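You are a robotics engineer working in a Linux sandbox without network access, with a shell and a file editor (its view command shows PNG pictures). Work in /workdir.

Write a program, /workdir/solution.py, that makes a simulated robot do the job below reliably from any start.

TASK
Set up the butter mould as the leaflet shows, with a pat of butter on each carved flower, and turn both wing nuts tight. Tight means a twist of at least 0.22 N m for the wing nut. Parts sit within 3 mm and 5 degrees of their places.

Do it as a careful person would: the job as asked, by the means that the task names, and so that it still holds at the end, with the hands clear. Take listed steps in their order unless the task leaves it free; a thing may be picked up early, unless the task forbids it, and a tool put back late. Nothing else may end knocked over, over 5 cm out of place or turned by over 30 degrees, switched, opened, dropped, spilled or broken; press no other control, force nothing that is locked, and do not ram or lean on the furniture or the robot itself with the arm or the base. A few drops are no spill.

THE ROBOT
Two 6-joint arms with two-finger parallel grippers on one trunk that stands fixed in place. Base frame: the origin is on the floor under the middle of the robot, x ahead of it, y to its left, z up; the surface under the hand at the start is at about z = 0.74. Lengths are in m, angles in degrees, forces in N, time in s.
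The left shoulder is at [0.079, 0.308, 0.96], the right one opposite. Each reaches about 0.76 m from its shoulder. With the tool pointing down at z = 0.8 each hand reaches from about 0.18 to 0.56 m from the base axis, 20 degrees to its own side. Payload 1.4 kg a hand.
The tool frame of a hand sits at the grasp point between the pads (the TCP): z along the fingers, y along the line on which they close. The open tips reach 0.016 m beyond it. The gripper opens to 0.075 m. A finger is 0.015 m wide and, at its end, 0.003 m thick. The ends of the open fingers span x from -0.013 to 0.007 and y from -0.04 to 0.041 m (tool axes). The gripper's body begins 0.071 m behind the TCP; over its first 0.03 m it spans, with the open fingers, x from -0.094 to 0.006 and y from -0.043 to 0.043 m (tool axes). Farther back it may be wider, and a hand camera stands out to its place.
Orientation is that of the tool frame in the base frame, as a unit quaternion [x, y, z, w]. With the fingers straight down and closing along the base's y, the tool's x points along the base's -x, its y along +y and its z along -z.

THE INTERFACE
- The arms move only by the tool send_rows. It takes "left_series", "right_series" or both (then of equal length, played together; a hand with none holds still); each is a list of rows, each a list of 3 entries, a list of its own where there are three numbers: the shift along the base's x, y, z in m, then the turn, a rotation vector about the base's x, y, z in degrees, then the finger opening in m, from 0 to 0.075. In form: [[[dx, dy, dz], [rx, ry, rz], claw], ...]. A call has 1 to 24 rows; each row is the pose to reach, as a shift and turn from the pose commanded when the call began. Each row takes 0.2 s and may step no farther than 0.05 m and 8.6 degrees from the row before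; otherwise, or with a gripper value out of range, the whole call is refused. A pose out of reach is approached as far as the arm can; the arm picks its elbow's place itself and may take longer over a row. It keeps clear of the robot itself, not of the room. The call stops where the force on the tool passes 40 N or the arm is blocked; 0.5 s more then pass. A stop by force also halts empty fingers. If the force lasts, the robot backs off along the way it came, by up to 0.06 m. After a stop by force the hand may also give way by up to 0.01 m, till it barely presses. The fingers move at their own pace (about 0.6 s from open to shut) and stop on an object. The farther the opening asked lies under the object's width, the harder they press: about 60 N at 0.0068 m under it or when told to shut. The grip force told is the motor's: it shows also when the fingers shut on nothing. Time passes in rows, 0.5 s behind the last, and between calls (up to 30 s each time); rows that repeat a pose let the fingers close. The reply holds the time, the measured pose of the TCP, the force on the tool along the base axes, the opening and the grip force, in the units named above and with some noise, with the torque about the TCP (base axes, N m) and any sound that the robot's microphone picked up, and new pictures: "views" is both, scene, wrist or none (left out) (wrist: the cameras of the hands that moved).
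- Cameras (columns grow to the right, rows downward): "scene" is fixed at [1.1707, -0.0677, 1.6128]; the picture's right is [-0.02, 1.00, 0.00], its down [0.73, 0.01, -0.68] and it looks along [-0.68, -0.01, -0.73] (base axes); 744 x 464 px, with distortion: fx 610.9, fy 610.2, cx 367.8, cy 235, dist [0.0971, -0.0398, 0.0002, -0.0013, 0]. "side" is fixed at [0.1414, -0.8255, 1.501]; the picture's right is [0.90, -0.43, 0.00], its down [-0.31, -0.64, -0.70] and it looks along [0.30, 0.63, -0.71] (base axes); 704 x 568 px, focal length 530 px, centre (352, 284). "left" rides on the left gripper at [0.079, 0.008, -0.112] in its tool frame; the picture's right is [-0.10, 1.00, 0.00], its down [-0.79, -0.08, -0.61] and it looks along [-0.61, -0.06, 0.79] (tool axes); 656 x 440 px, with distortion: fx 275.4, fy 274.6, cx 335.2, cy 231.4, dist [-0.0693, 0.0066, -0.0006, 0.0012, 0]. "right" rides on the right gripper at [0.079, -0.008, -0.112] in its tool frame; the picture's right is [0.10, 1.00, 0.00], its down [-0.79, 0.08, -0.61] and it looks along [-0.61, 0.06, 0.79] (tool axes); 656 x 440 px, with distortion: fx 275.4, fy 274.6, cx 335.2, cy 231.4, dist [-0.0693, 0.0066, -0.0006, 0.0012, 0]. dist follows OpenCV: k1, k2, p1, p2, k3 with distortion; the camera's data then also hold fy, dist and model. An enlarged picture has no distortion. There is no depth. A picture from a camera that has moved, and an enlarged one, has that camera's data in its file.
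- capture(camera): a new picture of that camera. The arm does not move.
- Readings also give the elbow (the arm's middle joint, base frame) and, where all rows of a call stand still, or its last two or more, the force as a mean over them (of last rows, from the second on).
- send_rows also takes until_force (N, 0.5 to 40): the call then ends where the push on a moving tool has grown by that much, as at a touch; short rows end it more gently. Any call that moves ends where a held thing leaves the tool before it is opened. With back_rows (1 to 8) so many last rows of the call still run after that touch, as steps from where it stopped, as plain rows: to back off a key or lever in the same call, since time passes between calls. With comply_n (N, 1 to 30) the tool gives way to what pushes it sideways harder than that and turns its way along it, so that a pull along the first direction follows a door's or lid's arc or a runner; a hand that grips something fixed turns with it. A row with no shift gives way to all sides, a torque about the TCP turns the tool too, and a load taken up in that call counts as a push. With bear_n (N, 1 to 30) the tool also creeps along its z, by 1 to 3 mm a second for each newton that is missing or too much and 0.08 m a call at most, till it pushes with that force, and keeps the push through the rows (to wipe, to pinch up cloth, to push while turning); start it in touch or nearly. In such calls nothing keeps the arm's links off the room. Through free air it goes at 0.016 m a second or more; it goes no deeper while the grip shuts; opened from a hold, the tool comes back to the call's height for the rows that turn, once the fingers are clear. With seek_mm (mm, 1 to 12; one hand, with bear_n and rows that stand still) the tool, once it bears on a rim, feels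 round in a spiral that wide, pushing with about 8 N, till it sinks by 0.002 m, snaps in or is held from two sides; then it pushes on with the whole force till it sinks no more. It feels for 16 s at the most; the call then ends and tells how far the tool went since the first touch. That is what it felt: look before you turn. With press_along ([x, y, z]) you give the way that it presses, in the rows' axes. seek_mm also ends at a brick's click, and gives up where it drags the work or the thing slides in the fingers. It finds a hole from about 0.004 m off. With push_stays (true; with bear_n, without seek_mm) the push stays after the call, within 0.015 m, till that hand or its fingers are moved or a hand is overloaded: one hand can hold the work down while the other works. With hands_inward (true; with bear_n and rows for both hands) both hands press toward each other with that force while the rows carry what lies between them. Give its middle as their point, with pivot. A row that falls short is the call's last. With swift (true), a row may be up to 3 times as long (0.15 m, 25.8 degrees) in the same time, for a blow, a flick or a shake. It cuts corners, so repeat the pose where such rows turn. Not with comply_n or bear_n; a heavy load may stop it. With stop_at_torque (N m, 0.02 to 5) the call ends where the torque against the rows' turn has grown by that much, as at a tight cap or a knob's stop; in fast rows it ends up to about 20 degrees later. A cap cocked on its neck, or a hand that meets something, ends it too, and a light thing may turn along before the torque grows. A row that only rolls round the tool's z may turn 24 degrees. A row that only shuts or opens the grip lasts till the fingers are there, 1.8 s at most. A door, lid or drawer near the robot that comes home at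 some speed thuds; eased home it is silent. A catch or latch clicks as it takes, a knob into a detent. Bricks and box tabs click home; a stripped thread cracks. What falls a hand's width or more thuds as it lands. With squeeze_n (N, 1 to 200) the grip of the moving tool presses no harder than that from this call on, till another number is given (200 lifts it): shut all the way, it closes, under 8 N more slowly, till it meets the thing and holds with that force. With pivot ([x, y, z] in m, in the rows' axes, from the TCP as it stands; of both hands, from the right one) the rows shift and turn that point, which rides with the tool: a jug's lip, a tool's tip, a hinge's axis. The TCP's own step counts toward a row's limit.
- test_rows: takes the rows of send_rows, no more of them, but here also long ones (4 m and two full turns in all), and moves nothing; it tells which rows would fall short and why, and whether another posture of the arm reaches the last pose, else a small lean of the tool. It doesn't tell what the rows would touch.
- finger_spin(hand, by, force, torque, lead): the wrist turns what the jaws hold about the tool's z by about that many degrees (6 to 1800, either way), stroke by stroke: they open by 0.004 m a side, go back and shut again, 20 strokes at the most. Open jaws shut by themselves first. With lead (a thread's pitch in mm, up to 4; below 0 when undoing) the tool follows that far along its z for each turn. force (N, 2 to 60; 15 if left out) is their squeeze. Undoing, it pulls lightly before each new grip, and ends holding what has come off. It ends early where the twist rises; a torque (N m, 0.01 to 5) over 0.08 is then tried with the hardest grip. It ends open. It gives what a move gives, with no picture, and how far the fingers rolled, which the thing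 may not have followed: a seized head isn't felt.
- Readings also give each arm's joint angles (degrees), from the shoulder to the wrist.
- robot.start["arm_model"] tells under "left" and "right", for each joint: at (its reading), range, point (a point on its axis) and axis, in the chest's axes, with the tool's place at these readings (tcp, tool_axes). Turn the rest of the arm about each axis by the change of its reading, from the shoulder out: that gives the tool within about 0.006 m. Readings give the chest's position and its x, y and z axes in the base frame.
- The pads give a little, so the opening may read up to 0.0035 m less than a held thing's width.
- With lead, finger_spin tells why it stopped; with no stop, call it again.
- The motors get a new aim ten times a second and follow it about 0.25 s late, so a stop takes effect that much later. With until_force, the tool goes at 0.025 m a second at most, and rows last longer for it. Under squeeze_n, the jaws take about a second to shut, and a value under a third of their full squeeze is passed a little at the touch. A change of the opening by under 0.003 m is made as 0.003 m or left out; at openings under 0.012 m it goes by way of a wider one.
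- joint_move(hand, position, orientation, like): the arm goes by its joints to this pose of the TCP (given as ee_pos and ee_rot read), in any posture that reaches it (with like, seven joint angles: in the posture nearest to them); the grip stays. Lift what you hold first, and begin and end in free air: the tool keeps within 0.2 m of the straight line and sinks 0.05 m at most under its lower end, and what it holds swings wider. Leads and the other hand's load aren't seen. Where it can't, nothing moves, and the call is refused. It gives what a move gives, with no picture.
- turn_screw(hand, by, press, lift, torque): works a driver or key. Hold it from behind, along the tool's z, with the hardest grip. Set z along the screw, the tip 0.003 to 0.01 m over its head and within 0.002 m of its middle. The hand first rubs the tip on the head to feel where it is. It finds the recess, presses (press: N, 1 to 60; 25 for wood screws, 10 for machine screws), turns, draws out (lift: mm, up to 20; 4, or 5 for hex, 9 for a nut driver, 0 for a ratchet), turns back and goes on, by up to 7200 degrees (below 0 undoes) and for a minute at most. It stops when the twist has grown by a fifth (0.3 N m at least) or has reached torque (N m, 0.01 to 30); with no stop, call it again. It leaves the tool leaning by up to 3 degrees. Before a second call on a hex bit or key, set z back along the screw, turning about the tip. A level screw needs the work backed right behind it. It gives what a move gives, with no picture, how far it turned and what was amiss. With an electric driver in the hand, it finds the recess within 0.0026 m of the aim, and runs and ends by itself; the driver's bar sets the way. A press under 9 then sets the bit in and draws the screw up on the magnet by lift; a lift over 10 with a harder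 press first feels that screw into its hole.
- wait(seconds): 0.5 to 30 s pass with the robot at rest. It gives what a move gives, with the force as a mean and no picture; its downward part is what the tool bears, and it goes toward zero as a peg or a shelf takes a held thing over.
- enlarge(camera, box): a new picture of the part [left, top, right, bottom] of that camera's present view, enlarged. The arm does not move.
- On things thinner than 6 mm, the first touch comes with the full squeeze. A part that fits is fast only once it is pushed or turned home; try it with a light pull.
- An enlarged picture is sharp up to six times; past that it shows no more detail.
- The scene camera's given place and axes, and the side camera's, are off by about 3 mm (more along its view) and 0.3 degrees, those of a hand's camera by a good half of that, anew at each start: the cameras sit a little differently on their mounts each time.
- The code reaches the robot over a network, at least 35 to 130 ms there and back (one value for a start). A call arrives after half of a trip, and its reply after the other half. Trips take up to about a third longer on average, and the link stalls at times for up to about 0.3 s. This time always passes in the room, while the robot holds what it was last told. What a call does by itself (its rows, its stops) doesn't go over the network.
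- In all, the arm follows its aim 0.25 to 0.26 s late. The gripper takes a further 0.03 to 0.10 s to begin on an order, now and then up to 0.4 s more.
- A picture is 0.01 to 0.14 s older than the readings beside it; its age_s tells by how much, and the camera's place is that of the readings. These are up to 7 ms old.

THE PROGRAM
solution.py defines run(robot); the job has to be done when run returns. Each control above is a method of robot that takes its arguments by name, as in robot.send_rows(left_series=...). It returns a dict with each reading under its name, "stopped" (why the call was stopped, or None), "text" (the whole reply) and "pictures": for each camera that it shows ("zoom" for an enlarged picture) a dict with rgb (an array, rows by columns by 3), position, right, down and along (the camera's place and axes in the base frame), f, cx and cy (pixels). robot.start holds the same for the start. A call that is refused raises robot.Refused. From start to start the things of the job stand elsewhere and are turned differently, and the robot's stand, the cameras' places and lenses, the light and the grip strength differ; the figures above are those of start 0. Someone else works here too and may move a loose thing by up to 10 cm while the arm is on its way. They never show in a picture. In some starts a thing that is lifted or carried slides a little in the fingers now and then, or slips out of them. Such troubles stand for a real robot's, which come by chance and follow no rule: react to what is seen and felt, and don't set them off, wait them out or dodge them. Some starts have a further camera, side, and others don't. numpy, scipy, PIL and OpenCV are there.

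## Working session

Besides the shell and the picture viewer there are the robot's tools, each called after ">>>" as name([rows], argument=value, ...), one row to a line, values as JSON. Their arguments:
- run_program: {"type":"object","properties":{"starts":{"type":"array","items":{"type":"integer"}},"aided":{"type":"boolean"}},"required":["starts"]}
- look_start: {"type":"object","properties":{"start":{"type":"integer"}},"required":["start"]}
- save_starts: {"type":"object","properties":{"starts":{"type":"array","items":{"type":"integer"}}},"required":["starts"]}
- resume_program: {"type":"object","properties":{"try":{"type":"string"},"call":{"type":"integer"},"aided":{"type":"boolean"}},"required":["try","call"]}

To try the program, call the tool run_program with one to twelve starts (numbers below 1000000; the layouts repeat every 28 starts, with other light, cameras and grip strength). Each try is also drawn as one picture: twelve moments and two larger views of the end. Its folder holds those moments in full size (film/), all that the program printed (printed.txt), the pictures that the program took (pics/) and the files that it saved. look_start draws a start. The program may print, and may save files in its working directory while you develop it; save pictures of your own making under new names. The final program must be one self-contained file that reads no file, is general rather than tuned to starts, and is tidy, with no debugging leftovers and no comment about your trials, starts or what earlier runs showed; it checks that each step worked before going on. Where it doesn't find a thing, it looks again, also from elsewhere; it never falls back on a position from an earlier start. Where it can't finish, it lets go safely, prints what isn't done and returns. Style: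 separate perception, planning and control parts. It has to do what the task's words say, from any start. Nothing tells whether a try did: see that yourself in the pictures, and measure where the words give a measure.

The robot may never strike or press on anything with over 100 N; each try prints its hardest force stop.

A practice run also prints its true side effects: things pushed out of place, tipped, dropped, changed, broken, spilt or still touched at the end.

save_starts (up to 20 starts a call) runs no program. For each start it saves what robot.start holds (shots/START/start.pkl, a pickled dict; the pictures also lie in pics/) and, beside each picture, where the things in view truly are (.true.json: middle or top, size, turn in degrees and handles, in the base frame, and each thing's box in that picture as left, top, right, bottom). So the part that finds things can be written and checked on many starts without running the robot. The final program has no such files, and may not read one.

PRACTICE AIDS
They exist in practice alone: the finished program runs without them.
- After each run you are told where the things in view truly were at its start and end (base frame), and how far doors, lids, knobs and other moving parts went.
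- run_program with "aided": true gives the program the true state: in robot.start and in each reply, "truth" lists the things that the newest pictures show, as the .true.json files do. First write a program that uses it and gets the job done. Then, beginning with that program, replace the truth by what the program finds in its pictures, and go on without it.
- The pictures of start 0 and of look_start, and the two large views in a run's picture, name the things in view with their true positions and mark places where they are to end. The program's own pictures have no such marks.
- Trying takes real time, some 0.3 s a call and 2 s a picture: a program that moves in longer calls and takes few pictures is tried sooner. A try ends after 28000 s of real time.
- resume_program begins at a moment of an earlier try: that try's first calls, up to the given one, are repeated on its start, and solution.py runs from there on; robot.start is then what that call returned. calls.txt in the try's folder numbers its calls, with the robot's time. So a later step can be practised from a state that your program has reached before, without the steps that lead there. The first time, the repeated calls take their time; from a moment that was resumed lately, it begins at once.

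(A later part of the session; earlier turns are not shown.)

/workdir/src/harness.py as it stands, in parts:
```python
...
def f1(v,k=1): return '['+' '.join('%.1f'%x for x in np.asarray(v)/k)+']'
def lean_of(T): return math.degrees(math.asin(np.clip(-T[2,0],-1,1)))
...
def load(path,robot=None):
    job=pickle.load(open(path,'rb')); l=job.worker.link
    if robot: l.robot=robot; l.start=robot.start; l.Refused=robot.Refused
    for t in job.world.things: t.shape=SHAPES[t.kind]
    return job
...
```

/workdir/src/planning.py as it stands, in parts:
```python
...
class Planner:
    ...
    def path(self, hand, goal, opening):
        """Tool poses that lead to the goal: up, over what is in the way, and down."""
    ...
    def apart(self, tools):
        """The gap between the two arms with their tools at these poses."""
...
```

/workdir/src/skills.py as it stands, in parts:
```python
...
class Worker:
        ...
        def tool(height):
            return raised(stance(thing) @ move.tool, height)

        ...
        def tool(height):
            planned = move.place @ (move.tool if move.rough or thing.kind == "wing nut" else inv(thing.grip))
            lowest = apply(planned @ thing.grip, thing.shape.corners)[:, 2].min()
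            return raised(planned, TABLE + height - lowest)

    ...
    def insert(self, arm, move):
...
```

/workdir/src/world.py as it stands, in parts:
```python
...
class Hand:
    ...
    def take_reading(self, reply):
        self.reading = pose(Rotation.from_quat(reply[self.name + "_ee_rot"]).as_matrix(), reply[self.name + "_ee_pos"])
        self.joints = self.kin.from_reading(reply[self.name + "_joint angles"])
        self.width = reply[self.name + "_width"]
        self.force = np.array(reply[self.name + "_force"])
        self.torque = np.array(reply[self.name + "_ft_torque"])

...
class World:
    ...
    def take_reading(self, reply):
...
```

```bash
cd /workdir; cat > t_arms.py <<'EOF'
import sys; sys.path.insert(0,'/workdir/src')
from harness import *
d,ck=sys.argv[1:3]; job=load(f'runs/{d}/ck/{ck}.pkl'); w=job.world; P=job.planner
for n in range(int(sys.argv[3]),int(sys.argv[4])+1):
    k,kw,r=pickle.load(open(f'runs/{d}/rec/{n:03d}.pkl','rb'))
    if 'left_ee_pos' not in r: continue
    for h in w.hands.values(): h.take_reading(r)
    print(n,[x[0] for x in kw if 'series' in x],*['%s %s h%d l%d q%s'%(h.name[0],f1(h.tool[:3,3],MM),math.degrees(math.atan2(h.tool[1,1],h.tool[0,1]))-90,lean_of(h.tool),np.round(h.joints/DEG).astype(int)) for h in w.hands.values()],'gap %d'%(1000*P.apart({h:h.tool for h in w.hands.values()})),'MEET'*('other arm' in r['text']))
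EOF
python t_arms.py 042_start16 034 45 66 | sed 's/\.[0-9]//g'
```

```text
45 ['r'] l [250 460 978] h29 l0 q[38  4 87 88  0 10] r [303 159 819] h79 l41 q[ 60  39  84  17  13 -16] gap 223 
46 ['l'] l [501 63 894] h-29 l32 q[-28  33  70  44   0   2] r [304 158 819] h79 l41 q[ 60  39  84  17  13 -16] gap 14 
47 ['l'] l [501 63 893] h-30 l32 q[-28  33  70  44   0   2] r [304 158 820] h79 l41 q[ 60  39  84  17  13 -16] gap 14 
48 ['r'] l [513 56 900] h-29 l35 q[-28  33  70  40   0   2] r [340 126 846] h72 l36 q[ 54  37  78  30  12 -14] gap 3 MEET
49 ['l'] l [521 49 900] h-30 l34 q[-28  36  65  44  -1   2] r [349 122 847] h71 l37 q[ 53  37  78  29  12 -14] gap 3 
50 ['r'] l [521 49 900] h-29 l34 q[-28  36  65  44  -1   1] r [348 120 848] h71 l36 q[ 53  37  77  31  12 -14] gap 2 MEET
51 ['l'] l [522 49 900] h-29 l34 q[-28  36  65  44  -1   1] r [349 120 849] h71 l36 q[ 53  37  77  31  12 -14] gap 2 MEET
52 ['l'] l [522 49 901] h-29 l34 q[-28  36  65  44  -1   1] r [349 120 849] h71 l36 q[ 53  37  77  31  12 -14] gap 2 MEET
53 ['l'] l [522 49 901] h-29 l34 q[-28  36  65  44  -1   1] r [349 120 849] h71 l36 q[ 53  37  77  31  12 -14] gap 2 MEET
54 ['l'] l [522 49 901] h-29 l34 q[-28  36  65  44  -1   1] r [349 120 849] h71 l36 q[ 53  37  77  31  12 -14] gap 3 MEET
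55 ['l'] l [523 48 904] h-29 l35 q[-28  36  65  43  -1   1] r [350 120 850] h70 l36 q[ 53  37  77  31  12 -14] gap 3 
56 ['r'] l [523 48 904] h-29 l35 q[-28  36  65  43  -1   1] r [350 120 850] h70 l36 q[ 53  37  77  31  12 -14] gap 3 MEET
57 ['r'] l [523 48 904] h-29 l35 q[-28  36  65  43  -1   1] r [350 120 850] h70 l36 q[ 53  37  77  31  12 -14] gap 3 MEET
58 ['r'] l [523 48 904] h-29 l35 q[-28  36  65  43  -1   1] r [350 120 850] h70 l36 q[ 53  37  77  31  12 -14] gap 3 MEET
59 ['r'] l [520 49 903] h-30 l34 q[-28  36  64  44  -1   1] r [386 52 859] h58 l35 q[ 45  30  85  30   9 -10] gap 3 
60 ['r'] l [519 50 902] h-29 l34 q[-28  36  65  44  -1   1] r [424 26 855] h51 l32 q[40 34 79 36  7 -9] gap 4 MEET
61 ['r'] l [519 50 902] h-29 l34 q[-28  36  65  44  -1   1] r [424 26 855] h51 l32 q[40 34 79 36  7 -9] gap 4 MEET
62 ['r'] l [524 51 904] h-29 l35 q[-28  36  65  43   0   1] r [419 25 852] h51 l31 q[40 34 79 36  7 -8] gap 6 
63 ['l', 'r'] l [519 54 893] h-29 l33 q[-28  36  66  43   0   2] r [425 17 848] h49 l29 q[39 35 78 38  7 -8] gap 3 MEET
64 ['l'] l [524 66 891] h-29 l33 q[-27  36  66  43   0   3] r [423 14 847] h49 l29 q[39 35 78 39  7 -8] gap 4 
65 ['r'] l [523 63 891] h-29 l33 q[-27  36  66  43   0   3] r [426 16 849] h49 l29 q[39 35 77 38  7 -8] gap 6 
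66 ['l'] l [599 47 931] h-22 l34 q[-26  65   6  75   2  -2] r [431 19 851] h49 l31 q[39 35 77 37  7 -8] gap 24 
```

```bash
cd /workdir; cat > t_truth.py <<'EOF'
import sys,pickle,os,numpy as np
d,name,a,b=sys.argv[1],sys.argv[2],int(sys.argv[3]),int(sys.argv[4]); last=None
for n in range(a,b+1):
    k,kw,r=pickle.load(open(f'runs/{d}/rec/{n:03d}.pkl','rb'))
    tr=[(np.round(np.array(t['centre'])*1000).astype(int).tolist(),t['yaw'],t['tilt']) for t in (r.get('truth') or []) if name in t['name']]
    hs=[h for h in('left','right') if h+'_series' in kw]
    print(n,k[:4],*['%s rows %d %s w%.1f F%s'%(h[0],len(kw[h+'_series']),np.round(np.array(r[h+'_ee_pos'])*1000).astype(int),r[h+'_width']*1000,np.round(r[h+'_force']).astype(int)) for h in hs],tr if r['pictures'] and tr!=last else '')
    if r['pictures']: last=tr
EOF
python t_truth.py 042_start16 base 21 36; echo; python t_truth.py 042_start4 nut 20 25; echo; python t_truth.py 042_start18 nut 90 98 ; echo; python t_truth.py 042_start13 nut 44 53;  python t_truth.py 042_start13 nut 72 78
```

```text
21 send r rows 5 [ 498 -483  813] w63.0 F[ 0  0 -1] [([508, -57, 800], -90.0, 0)]
22 send r rows 24 [ 418 -121  867] w63.0 F[1 1 0] 
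23 send r rows 11 [370 -36 817] w63.0 F[ 0 -1  0] 
24 send r rows 4 [372 -38 781] w63.0 F[-1 -1  1] 
25 send r rows 5 [372 -37 760] w63.0 F[0 1 2] 
26 send r rows 1 [370 -38 760] w44.8 F[0 0 1] 
27 send r rows 5 [371 -37 789] w44.8 F[-1  0  0] 
28 send r rows 24 [370 -39 927] w44.8 F[-2 -4 -2] 
29 send r rows 9 [370 -37 789] w44.8 F[2 2 0] 
30 send r rows 24 [ 438 -138  781] w44.8 F[ 4  2 -1] 
31 send r rows 24 [ 499 -240  767] w44.8 F[0 1 0] 
32 send r rows 10 [ 522 -279  763] w44.8 F[-1 -1  1] 
33 send r rows 2 [ 522 -279  763] w62.8 F[-1  0  1] 
34 send r rows 5 [ 522 -279  815] w62.8 F[1 0 0] [([540, -61, 800], -81.0, 0)]
35 send r rows 13 [ 512 -278  820] w34.7 F[0 0 0] 
36 send r rows 4 [ 511 -279  782] w34.7 F[0 0 1] 

20 send l rows 2 [324 336 766] w37.4 F[0 0 2] 
21 send l rows 5 [325 338 816] w37.4 F[ 1  0 -2] [([214, 365, 749], 174.0, 90), ([183, 486, 749], 72.0, 90)]
22 send l rows 14 [214 362 814] w49.3 F[-1  0  0] [([187, 318, 748], 150.0, 122), ([183, 486, 749], 72.0, 90)]
23 send l rows 2 [214 362 814] w49.3 F[0 0 0] 
24 send l rows 2 [214 363 814] w61.6 F[ 0  1 -1] 
25 send l rows 7 [216 364 855] w61.6 F[0 0 0] 

90 send r rows 5 [ 521 -450  811] w50.0 F[0 0 0] [([312, 445, 751], 39.0, 0), ([526, -437, 749], -179.0, 90)]
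91 send r rows 4 [ 524 -445  823] w50.0 F[-1  0  0] 
92 send r rows 4 [ 525 -443  786] w50.0 F[0 0 1] 
93 send r rows 6 [ 525 -443  761] w50.0 F[0 0 2] 
94 send r rows 1 [ 526 -442  761] w15.2 F[0 0 2] 
95 send r rows 5 [ 525 -443  792] w0.0 F[ 4 -1 -1] [([312, 445, 751], 39.0, 0), ([527, -432, 749], 174.0, 90)]
96 send r rows 2 [ 525 -442  791] w11.8 F[ 0  0 -1] 
97 send r rows 7 [ 523 -443  831] w11.8 F[ 0 -1 -1] 
98 send r rows 6 [ 464 -423  899] w75.1 F[ 1 -1  0] 

44 send l rows 17 [398 290 820] w50.0 F[0 0 2] [([401, 288, 749], -20.0, 90), ([430, -579, 751], 23.0, 0)]
45 send l rows 4 [396 291 784] w50.0 F[-2 -1  2] 
46 send l rows 6 [398 290 761] w50.0 F[0 0 1] 
47 send l rows 1 [399 291 761] w16.3 F[0 0 1] 
48 send l rows 5 [398 291 791] w16.3 F[1 0 0] [([400, 286, 778], -20.0, 90), ([430, -579, 751], 23.0, 0)]
49 send l rows 6 [391 232 780] w16.3 F[ 0  0 -1] [([391, 229, 768], -40.0, 90), ([430, -579, 751], 23.0, 0)]
50 send l rows 6 [407 225 776] w0.0 F[-4  0 11] 
51 send l rows 2 [408 225 778] w12.0 F[-1  0  0] 
52 send l rows 7 [411 224 819] w12.0 F[ 0  0 -1] 
53 send l rows 10 [385 225 910] w75.0 F[0 1 0] [([409, 219, 749], -46.0, 90), ([430, -579, 751], 23.0, 0)]
72 send l rows 4 [392 246 820] w49.8 F[1 0 0] [([392, 246, 749], -41.0, 90), ([430, -579, 751], 23.0, 0)]
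73 send l rows 4 [392 247 784] w49.8 F[0 0 2] 
74 send l rows 6 [392 247 760] w49.8 F[-1  0  4] 
75 send l rows 1 [392 246 761] w16.0 F[1 0 2] 
76 send l rows 5 [391 247 790] w11.6 F[ 0  0 -1] [([387, 243, 763], -40.0, 94), ([430, -579, 751], 23.0, 0)]
77 send l rows 2 [390 247 791] w23.6 F[0 0 0] 
78 send l rows 7 [390 246 830] w23.6 F[ 2 -2  0] 
```

```bash
cd /workdir; python - <<'EOF'
import pickle,numpy as np
np.set_printoptions(precision=0,suppress=True,linewidth=200)
for n in (27,28,29,30):
    k,kw,r=pickle.load(open(f'runs/042_start16/rec/{n:03d}.pkl','rb'))
    print(n,r['right_ee_pos'],r['right_joint angles'],[l for l in r['text'].split('\n') if 'reach' in l])
    if n in(28,29): print(np.array([[*(np.array(x[0])*1000),*x[1]] for x in kw['right_series']]).T)
EOF
```

```text
27 [0.3712, -0.037, 0.7891] [47.1, 54.3, 0.0, 71.7, 61.4, 96.9, -41.4] []
28 [0.37, -0.0392, 0.9273] [47.0, 47.2, 0.0, 52.6, 87.6, 96.8, -41.6] ['right hand out of reach, approached as far as the arm can: row 7 (row 7: joint 4 at its end (1 is at the shoulder); short by 0.008 m and 1.0 degrees)']
[[   0.   -0.   -1.   -1.   -1.   -2.   -2.   13.   28.   42.   56.   69.   81.   93.  104.  114.  123.  131.  138.  144.  147.  150.  150.  150.]
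 [   0.   -0.   -1.   -1.   -1.   -2.   -2.  -12.  -23.  -34.  -46.  -59.  -73.  -87. -102. -118. -134. -151. -168. -187. -206. -225. -245. -243.]
 [  21.   43.   65.   86.  108.  129.  143.  144.  145.  147.  149.  151.  153.  156.  159.  157.  156.  154.  154.  154.  155.  156.  159.  132.]
 [   0.    0.   -0.   -0.   -0.   -0.   -1.    1.    2.    4.    6.    8.   10.   12.   14.   17.   19.   22.   25.   28.   31.   35.   39.   37.]
 [  -0.   -0.   -0.    0.    0.    0.    1.   -3.   -8.  -12.  -16.  -21.  -25.  -29.  -33.  -37.  -41.  -46.  -50.  -54.  -58.  -63.  -67.  -66.]
 [  -0.   -0.   -0.   -0.   -0.   -0.   -0.   -6.  -13.  -19.  -26.  -32.  -39.  -46.  -52.  -59.  -66.  -72.  -79.  -85.  -92.  -98. -104. -104.]]
29 [0.37, -0.0369, 0.7889] [47.3, 53.6, 0.0, 73.1, 60.2, 97.1, -41.3] []
[[   0.    0.    0.    0.    0.    1.    1.    1.    1.]
 [   0.    0.    0.    0.    0.    0.    0.    0.    0.]
 [ -18.  -35.  -53.  -71.  -89. -106. -124. -142. -142.]
 [   0.    0.    0.    0.    0.    0.    0.    0.    0.]
 [  -0.   -0.   -0.   -0.   -0.   -0.   -0.   -0.   -0.]
 [  -0.   -0.   -0.   -0.   -0.   -0.   -0.   -0.   -0.]]
30 [0.4378, -0.1376, 0.7811] [31.0, 35.8, 0.0, 107.6, 16.6, 105.7, -14.1] []
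```

```bash
cd /workdir; grep -v "^  \[\|CK" runs/042_start18/log.txt | cut -c1-170 | head -64; python t_truth.py 042_start18 plate 122 134
```

```text
[11 66s] === move wing nut left cost 5.3 lean -38 w 46 [386.8 -19.6 749.0] -> [320.0 440.0 741.9] False 
[14 87s] grasp miss [-0.2 1.1 -0.4] [-0.1 -0.3 -0.3]
[15 89s] width 44.8 46.0
[19 100s] tilt 11.3
[21 103s] === move pressing block right cost 3.5 lean 30 w 20 [397.3 143.1 740.5] -> [360.0 -460.0 740.0] False 
[28 121s] grasp miss [1.4 -1.0 -0.4] [-0.1 -0.1 -0.1]
[29 122s] width 20.4 20.4
[33 134s] tilt 0.22
[35 137s] === move wing nut right cost 8.6 lean 48 w 46 [678.9 -224.2 748.9] -> [320.0 -560.0 749.0] False 
[36 143s] look r wing  0.92/91 | bad: ['leafl']
[37 144s] look r wing  0.98/99 | bad: ['leafl']
[38 146s] look r wing  0.93/95 | bad: ['leafl']
[38 146s] grasp miss [0.8 -1.6 -0.3] [0.4 -0.0 -0.5]
[39 149s] width 44.8 46.0
[40 151s] look r wing  0.79/73 | bad: []
[43 161s] tilt 91.43
[45 164s] === move wing nut right cost 8.6 lean 20 w 20 [319.9 -561.0 748.7] -> [520.0 -460.0 749.0] False rough
[48 173s] grasp miss [1.0 0.5 -0.6] [-0.1 -0.4 -0.2]
[49 179s] width 13.3 20.0
[52 187s] tilt 91.68
[54 190s] look r wing  0.80/67 | bad: []
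[54 190s] === move wing nut right cost 8.2 lean 20 w 20 [523.2 -457.1 749.8] -> [520.0 -460.0 749.0] False rough
[57 197s] grasp miss [0.6 -0.2 0.0] [-0.1 -0.2 -0.7]
[58 203s] width 13.3 20.0
[61 209s] tilt 89.81
[63 212s] === move wing nut right cost 8.2 lean 20 w 20 [522.2 -455.6 749.1] -> [520.0 -460.0 749.0] False rough
[65 216s] look r wing  0.95/75 | bad: ['leafl']
[66 219s] grasp miss [0.1 -0.2 -0.1] [0.0 -0.1 -0.1]
[67 224s] width 14.4 20.0
[70 230s] tilt 93.31
[72 233s] === move wing nut right cost 8.2 lean 20 w 20 [523.3 -455.1 749.7] -> [520.0 -460.0 749.0] False rough
[75 240s] look r wing  0.97/82 | bad: ['leafl']
[75 240s] grasp miss [0.4 0.1 -0.2] [-0.0 -0.3 0.2]
[76 246s] width 13.3 20.0
[79 251s] tilt 90.99
[81 254s] === move wing nut right cost 8.2 lean 20 w 20 [522.9 -453.4 749.3] -> [520.0 -460.0 749.0] False rough
[84 261s] grasp miss [1.6 -1.4 0.2] [-0.3 -0.1 -0.3]
[85 266s] width 12.9 20.0
[88 272s] tilt 92.1
[90 275s] === move wing nut right cost 8.2 lean 20 w 20 [522.8 -455.1 749.4] -> [520.0 -460.0 749.0] False rough
[92 280s] look r wing  0.93/77 | bad: ['leafl']
[93 282s] look r wing  0.96/82 | bad: ['leafl']
[93 282s] grasp miss [0.5 -1.3 -0.1] [-0.3 -0.1 -0.1]
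[94 287s] width 15.2 20.0
[95] TROUBLE the part has left the fingers
Trouble: the part has left the fingers
[98 294s] spot wing nut was [523.4 -456.1 749.0] ('q 0.96 share 1.00', '[523.0 -449.4 748.9]', 174, 90) [([0.312, 0.445, 0.751], 39.0, 0), ([0.527, -0.432, 0.749], 174.0,
[98 294s] === move wing nut right cost 8.2 lean 35 w 20 [523.0 -449.4 748.9] -> [520.0 -460.0 749.0] False rough
[99 298s] look r wing  0.80/85 | bad: []
[101 302s] grasp miss [-0.5 -0.2 0.3] [-0.2 0.2 -0.1]
[102 305s] width 13.3 20.0
[105 311s] tilt 93.47
[114 331s] width 15.5 16
[116 335s] width 15.5 16
[117 339s] base [368.2 88.6 740.0] 88.6 site [365.0 90.0 740.0] 90.0 0.0
[121 346s] === move carved plate left cost 8.1 lean 54 w 66 [773.1 381.5 739.9] -> [560.0 -40.0 740.0] False rough
[123 357s] look l carve 0.59/115 | bad: ['carve', 'leafl']
[125 360s] look l carve 0.60/87 | bad: ['leafl']
[126 362s] look l carve 0.71/45 | bad: []
[127 364s] look l carve 0.78/98 | bad: []
[130 372s] grasp miss [-25.6 -4.2 -0.7] [0.0 0.0 0.1]
[130] TROUBLE the hand does not get to the carved plate
Trouble: the hand does not get to the carved plate
[132 376s] === move carved plate right cost 0.0 lean 10 w 46 [466.6 -384.0 740.0] -> [370.6 47.6 764.2] True 
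122 send r rows 15 [ 255 -458  980] w44.8 F[ 0 -1  0] 
123 send l rows 22 [740 393 790] w74.7 F[ 0  0 -2] [([764, 393, 746], -94.0, 0), ([469, -377, 746], 41.0, 0)]
124 send l rows 2 [740 393 790] w74.7 F[ 1  1 -2] 
125 send l rows 9 [739 393 744] w74.7 F[ 3  1 -2] 
126 send l rows 2 [737 393 741] w74.7 F[ 3  1 -2] 
127 send l rows 9 [748 393 762] w74.7 F[2 0 0] 
128 send l rows 12 [743 390 740] w74.7 F[3 0 0] 
129 send l rows 7 [743 391 742] w74.7 F[-2  0  0] 
130 send l rows 7 [744 391 743] w74.7 F[1 0 0] 
131 send l rows 7 [744 391 743] w74.7 F[2 0 0] 
132 send l rows 12 [749 391 797] w74.7 F[-3  0  2] 
133 send l rows 17 [234 444 955] w74.7 F[-1 -2 -3] 
134 send r rows 12 [ 470 -382  814] w62.5 F[0 0 1] 
```

```bash
cd /workdir; wc -l src/*.py; cat src/control.py
```

```text
   137 src/control.py
    51 src/explore.py
   303 src/finding.py
    90 src/geom.py
   118 src/harness.py
   176 src/job.py
    70 src/kin.py
   405 src/planning.py
   205 src/shapes.py
   501 src/skills.py
   289 src/vision.py
   388 src/world.py
  2733 total
from planning import *

# ---------------------------------------------------------------- control

ROW_SHIFT, ROW_TURN, MAX_ROWS = 0.045, 8.4 * DEG, 24
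SWINGS_BELOW = 32 * DEG


class Trouble(Exception):
    """A step did not go as planned; the job makes things safe, looks again and plans anew."""


class Lag:
    """How far each joint comes to rest from its aim: friction against the last motion, and sag. Learnt on the way."""

    def __init__(self):
        self.state = np.column_stack([np.array([0.13, 0.3, 0.25, 0.12, 0.2, 0.15]), np.zeros(6)]) * DEG
        self.cov = np.tile(np.diag([0.12 * DEG, 0.2 * DEG]) ** 2, (6, 1, 1))

    def lead(self, motion):
        return self.state[:, 0] * np.tanh(motion / (0.04 * DEG)) + self.state[:, 1]

    def learn(self, motion, travel, lag):
        self.cov[:, 0, 0] += (0.01 * DEG) ** 2
        self.cov[:, 1, 1] += (0.02 * DEG) ** 2 + (0.004 * travel) ** 2
        for j in np.flatnonzero(np.abs(motion) > 0.08 * DEG):
            row = np.array([np.sign(motion[j]), 1])
            gain = self.cov[j] @ row / (row @ self.cov[j] @ row + (0.06 * DEG) ** 2)
            self.state[j] += gain * np.clip(lag[j] - row @ self.state[j], -0.4 * DEG, 0.4 * DEG)
            self.cov[j] -= np.outer(gain, row @ self.cov[j])


class Arm:
    """Moves one hand by true poses and looks through its camera."""

    def __init__(self, link, world, name):
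        self.link, self.world, self.name = link, world, name
        self.hand = world.hands[name]
        self.kin, self.lag = self.hand.kin, Lag()
        self.aim = self.hand.reading.copy()
        self.opening = min(self.hand.width, OPEN)
        self.picture = self.view = None
        self.adrift = False

    def rows(self, aims):
        return [[d.tolist(), (a / DEG).tolist(), self.opening] for d, a in (pose_gap(self.aim, p) for p in aims)]

    def update(self, reply, aim):
        self.aim = self.hand.reading.copy() if reply["stopped"] else aim
        self.adrift |= bool(reply["stopped"])
        self.picture = reply["pictures"].get(self.name)

    def send(self, aims, opening=None, look=False, **options):
        """Plays these commanded poses. Returns whether the torque that was asked for stopped it."""
        self.opening = self.opening if opening is None else float(np.clip(opening, 0, OPEN))
        for first in range(0, len(aims), MAX_ROWS):
            part = aims[first:first + MAX_ROWS]
            if look and first + MAX_ROWS >= len(aims):
                options["views"] = "wrist"
            reply = self.link.send_rows(**{self.name + "_series": self.rows(part)}, **options)
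            self.world.take_reading(reply)
            self.update(reply, part[-1])
            if "torque grew" in (reply["stopped"] or ""):
                return True
            if reply["stopped"] or self.hand.has_lost_load():
                raise Trouble(reply["stopped"] or "the part has left the fingers")
        return False

    def aims(self, tools, pace=1.0):
        """Commanded poses that take the tool through these true poses, straight in joint space, ahead by the lag."""
        aims, aimed, was = [self.aim], self.kin.solve(self.aim)[0], self.hand.joints_for(self.hand.tool)
        for tool, before in zip(tools, [None, *tools]):
            if tool is before:
                aims.append(aims[-1])
                continue
            q = self.hand.joints_for(tool)
            goal, count = q + self.lag.lead(q - was), 1
            while True:
                leg = [aims[-1]] + [self.kin.frames(aimed + (goal - aimed) * i / count)[2] for i in range(1, count + 1)]
                gaps = [pose_gap(a, b) for a, b in zip(leg, leg[1:])]
                over = max(max(norm(d) / ROW_SHIFT, norm(a) / ROW_TURN) for d, a in gaps) / pace
                if over <= 1 or count > 200:
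                    break
                count = max(count + 1, int(count * over))
            aims, aimed, was = aims + leg[1:], goal, q
        return aims[1:]

    def go(self, tools, opening=None, pace=1.0, free=True, **options):
        """Moves through these true poses; `free` says that nothing is touched on the way."""
        before = self.hand.joints_for(self.hand.tool)
        last = self.hand.joints_for(tools[-2]) if len(tools) > 1 else before
        aims = self.aims(tools, pace)
        settling = 6 if self.kin.solve(aims[-1])[0][2] < SWINGS_BELOW else 1
        stopped = self.send(aims + aims[-1:] * settling, opening, **options)
        if free and not stopped:
            now = self.hand.joints_for(self.hand.tool)
            motion = self.hand.joints_for(tools[-1]) - last if len(tools) > 1 else now - before
            likely = self.kin.frames(now + self.lag.lead(motion))[2]
            if self.adrift or norm(pose_gap(likely, self.aim)[0]) > 0.012:
                self.aim, self.adrift = likely, False
            else:
                self.lag.learn(motion, np.abs(now - before).max(), self.kin.solve(self.aim)[0] - now)
        return stopped

    def straight(self, tool, step=0.015, start=None):
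        """True poses on the straight way to this one, from where the tool is or from `start`."""
        start = self.hand.tool if start is None else start
        d, a = pose_gap(start, tool)
        count = max(1, math.ceil(max(norm(d) / step, norm(a) / (ROW_TURN * 0.9))))
        return [between(start, tool, i / count) for i in range(1, count + 1)]

    def grip(self, opening, rows=1, **options):
        return self.send([self.aim] * rows, opening, **options)

    def rest(self):
        self.send([self.aim] * 2, look=True)

    def look(self):
        """Fits the model to the picture from where the hand now is."""
        self.view = View(self.picture or self.link.capture(camera=self.name)["pictures"][self.name])
        self.picture = None
        self.world.observe(self.view, self.hand)


def go_together(paths, **options):
    """Takes both arms through their true poses, row by row."""
    aims = {arm: arm.aims(tools) for arm, tools in paths.items()}
    count = max(map(len, aims.values()))
    aims = {arm: [rows[len(rows) * i // count] for i in range(count)] + rows[-1:] for arm, rows in aims.items()}
    for first in range(0, count + 1, MAX_ROWS):
        parts = {arm: rows[first:first + MAX_ROWS] for arm, rows in aims.items()}
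        reply = next(iter(aims)).link.send_rows(**{arm.name + "_series": arm.rows(p) for arm, p in parts.items()}, **options)
        next(iter(aims)).world.take_reading(reply)
        for arm, part in parts.items():
            arm.update(reply, part[-1])
        if reply["stopped"]:
            raise Trouble(reply["stopped"])
```

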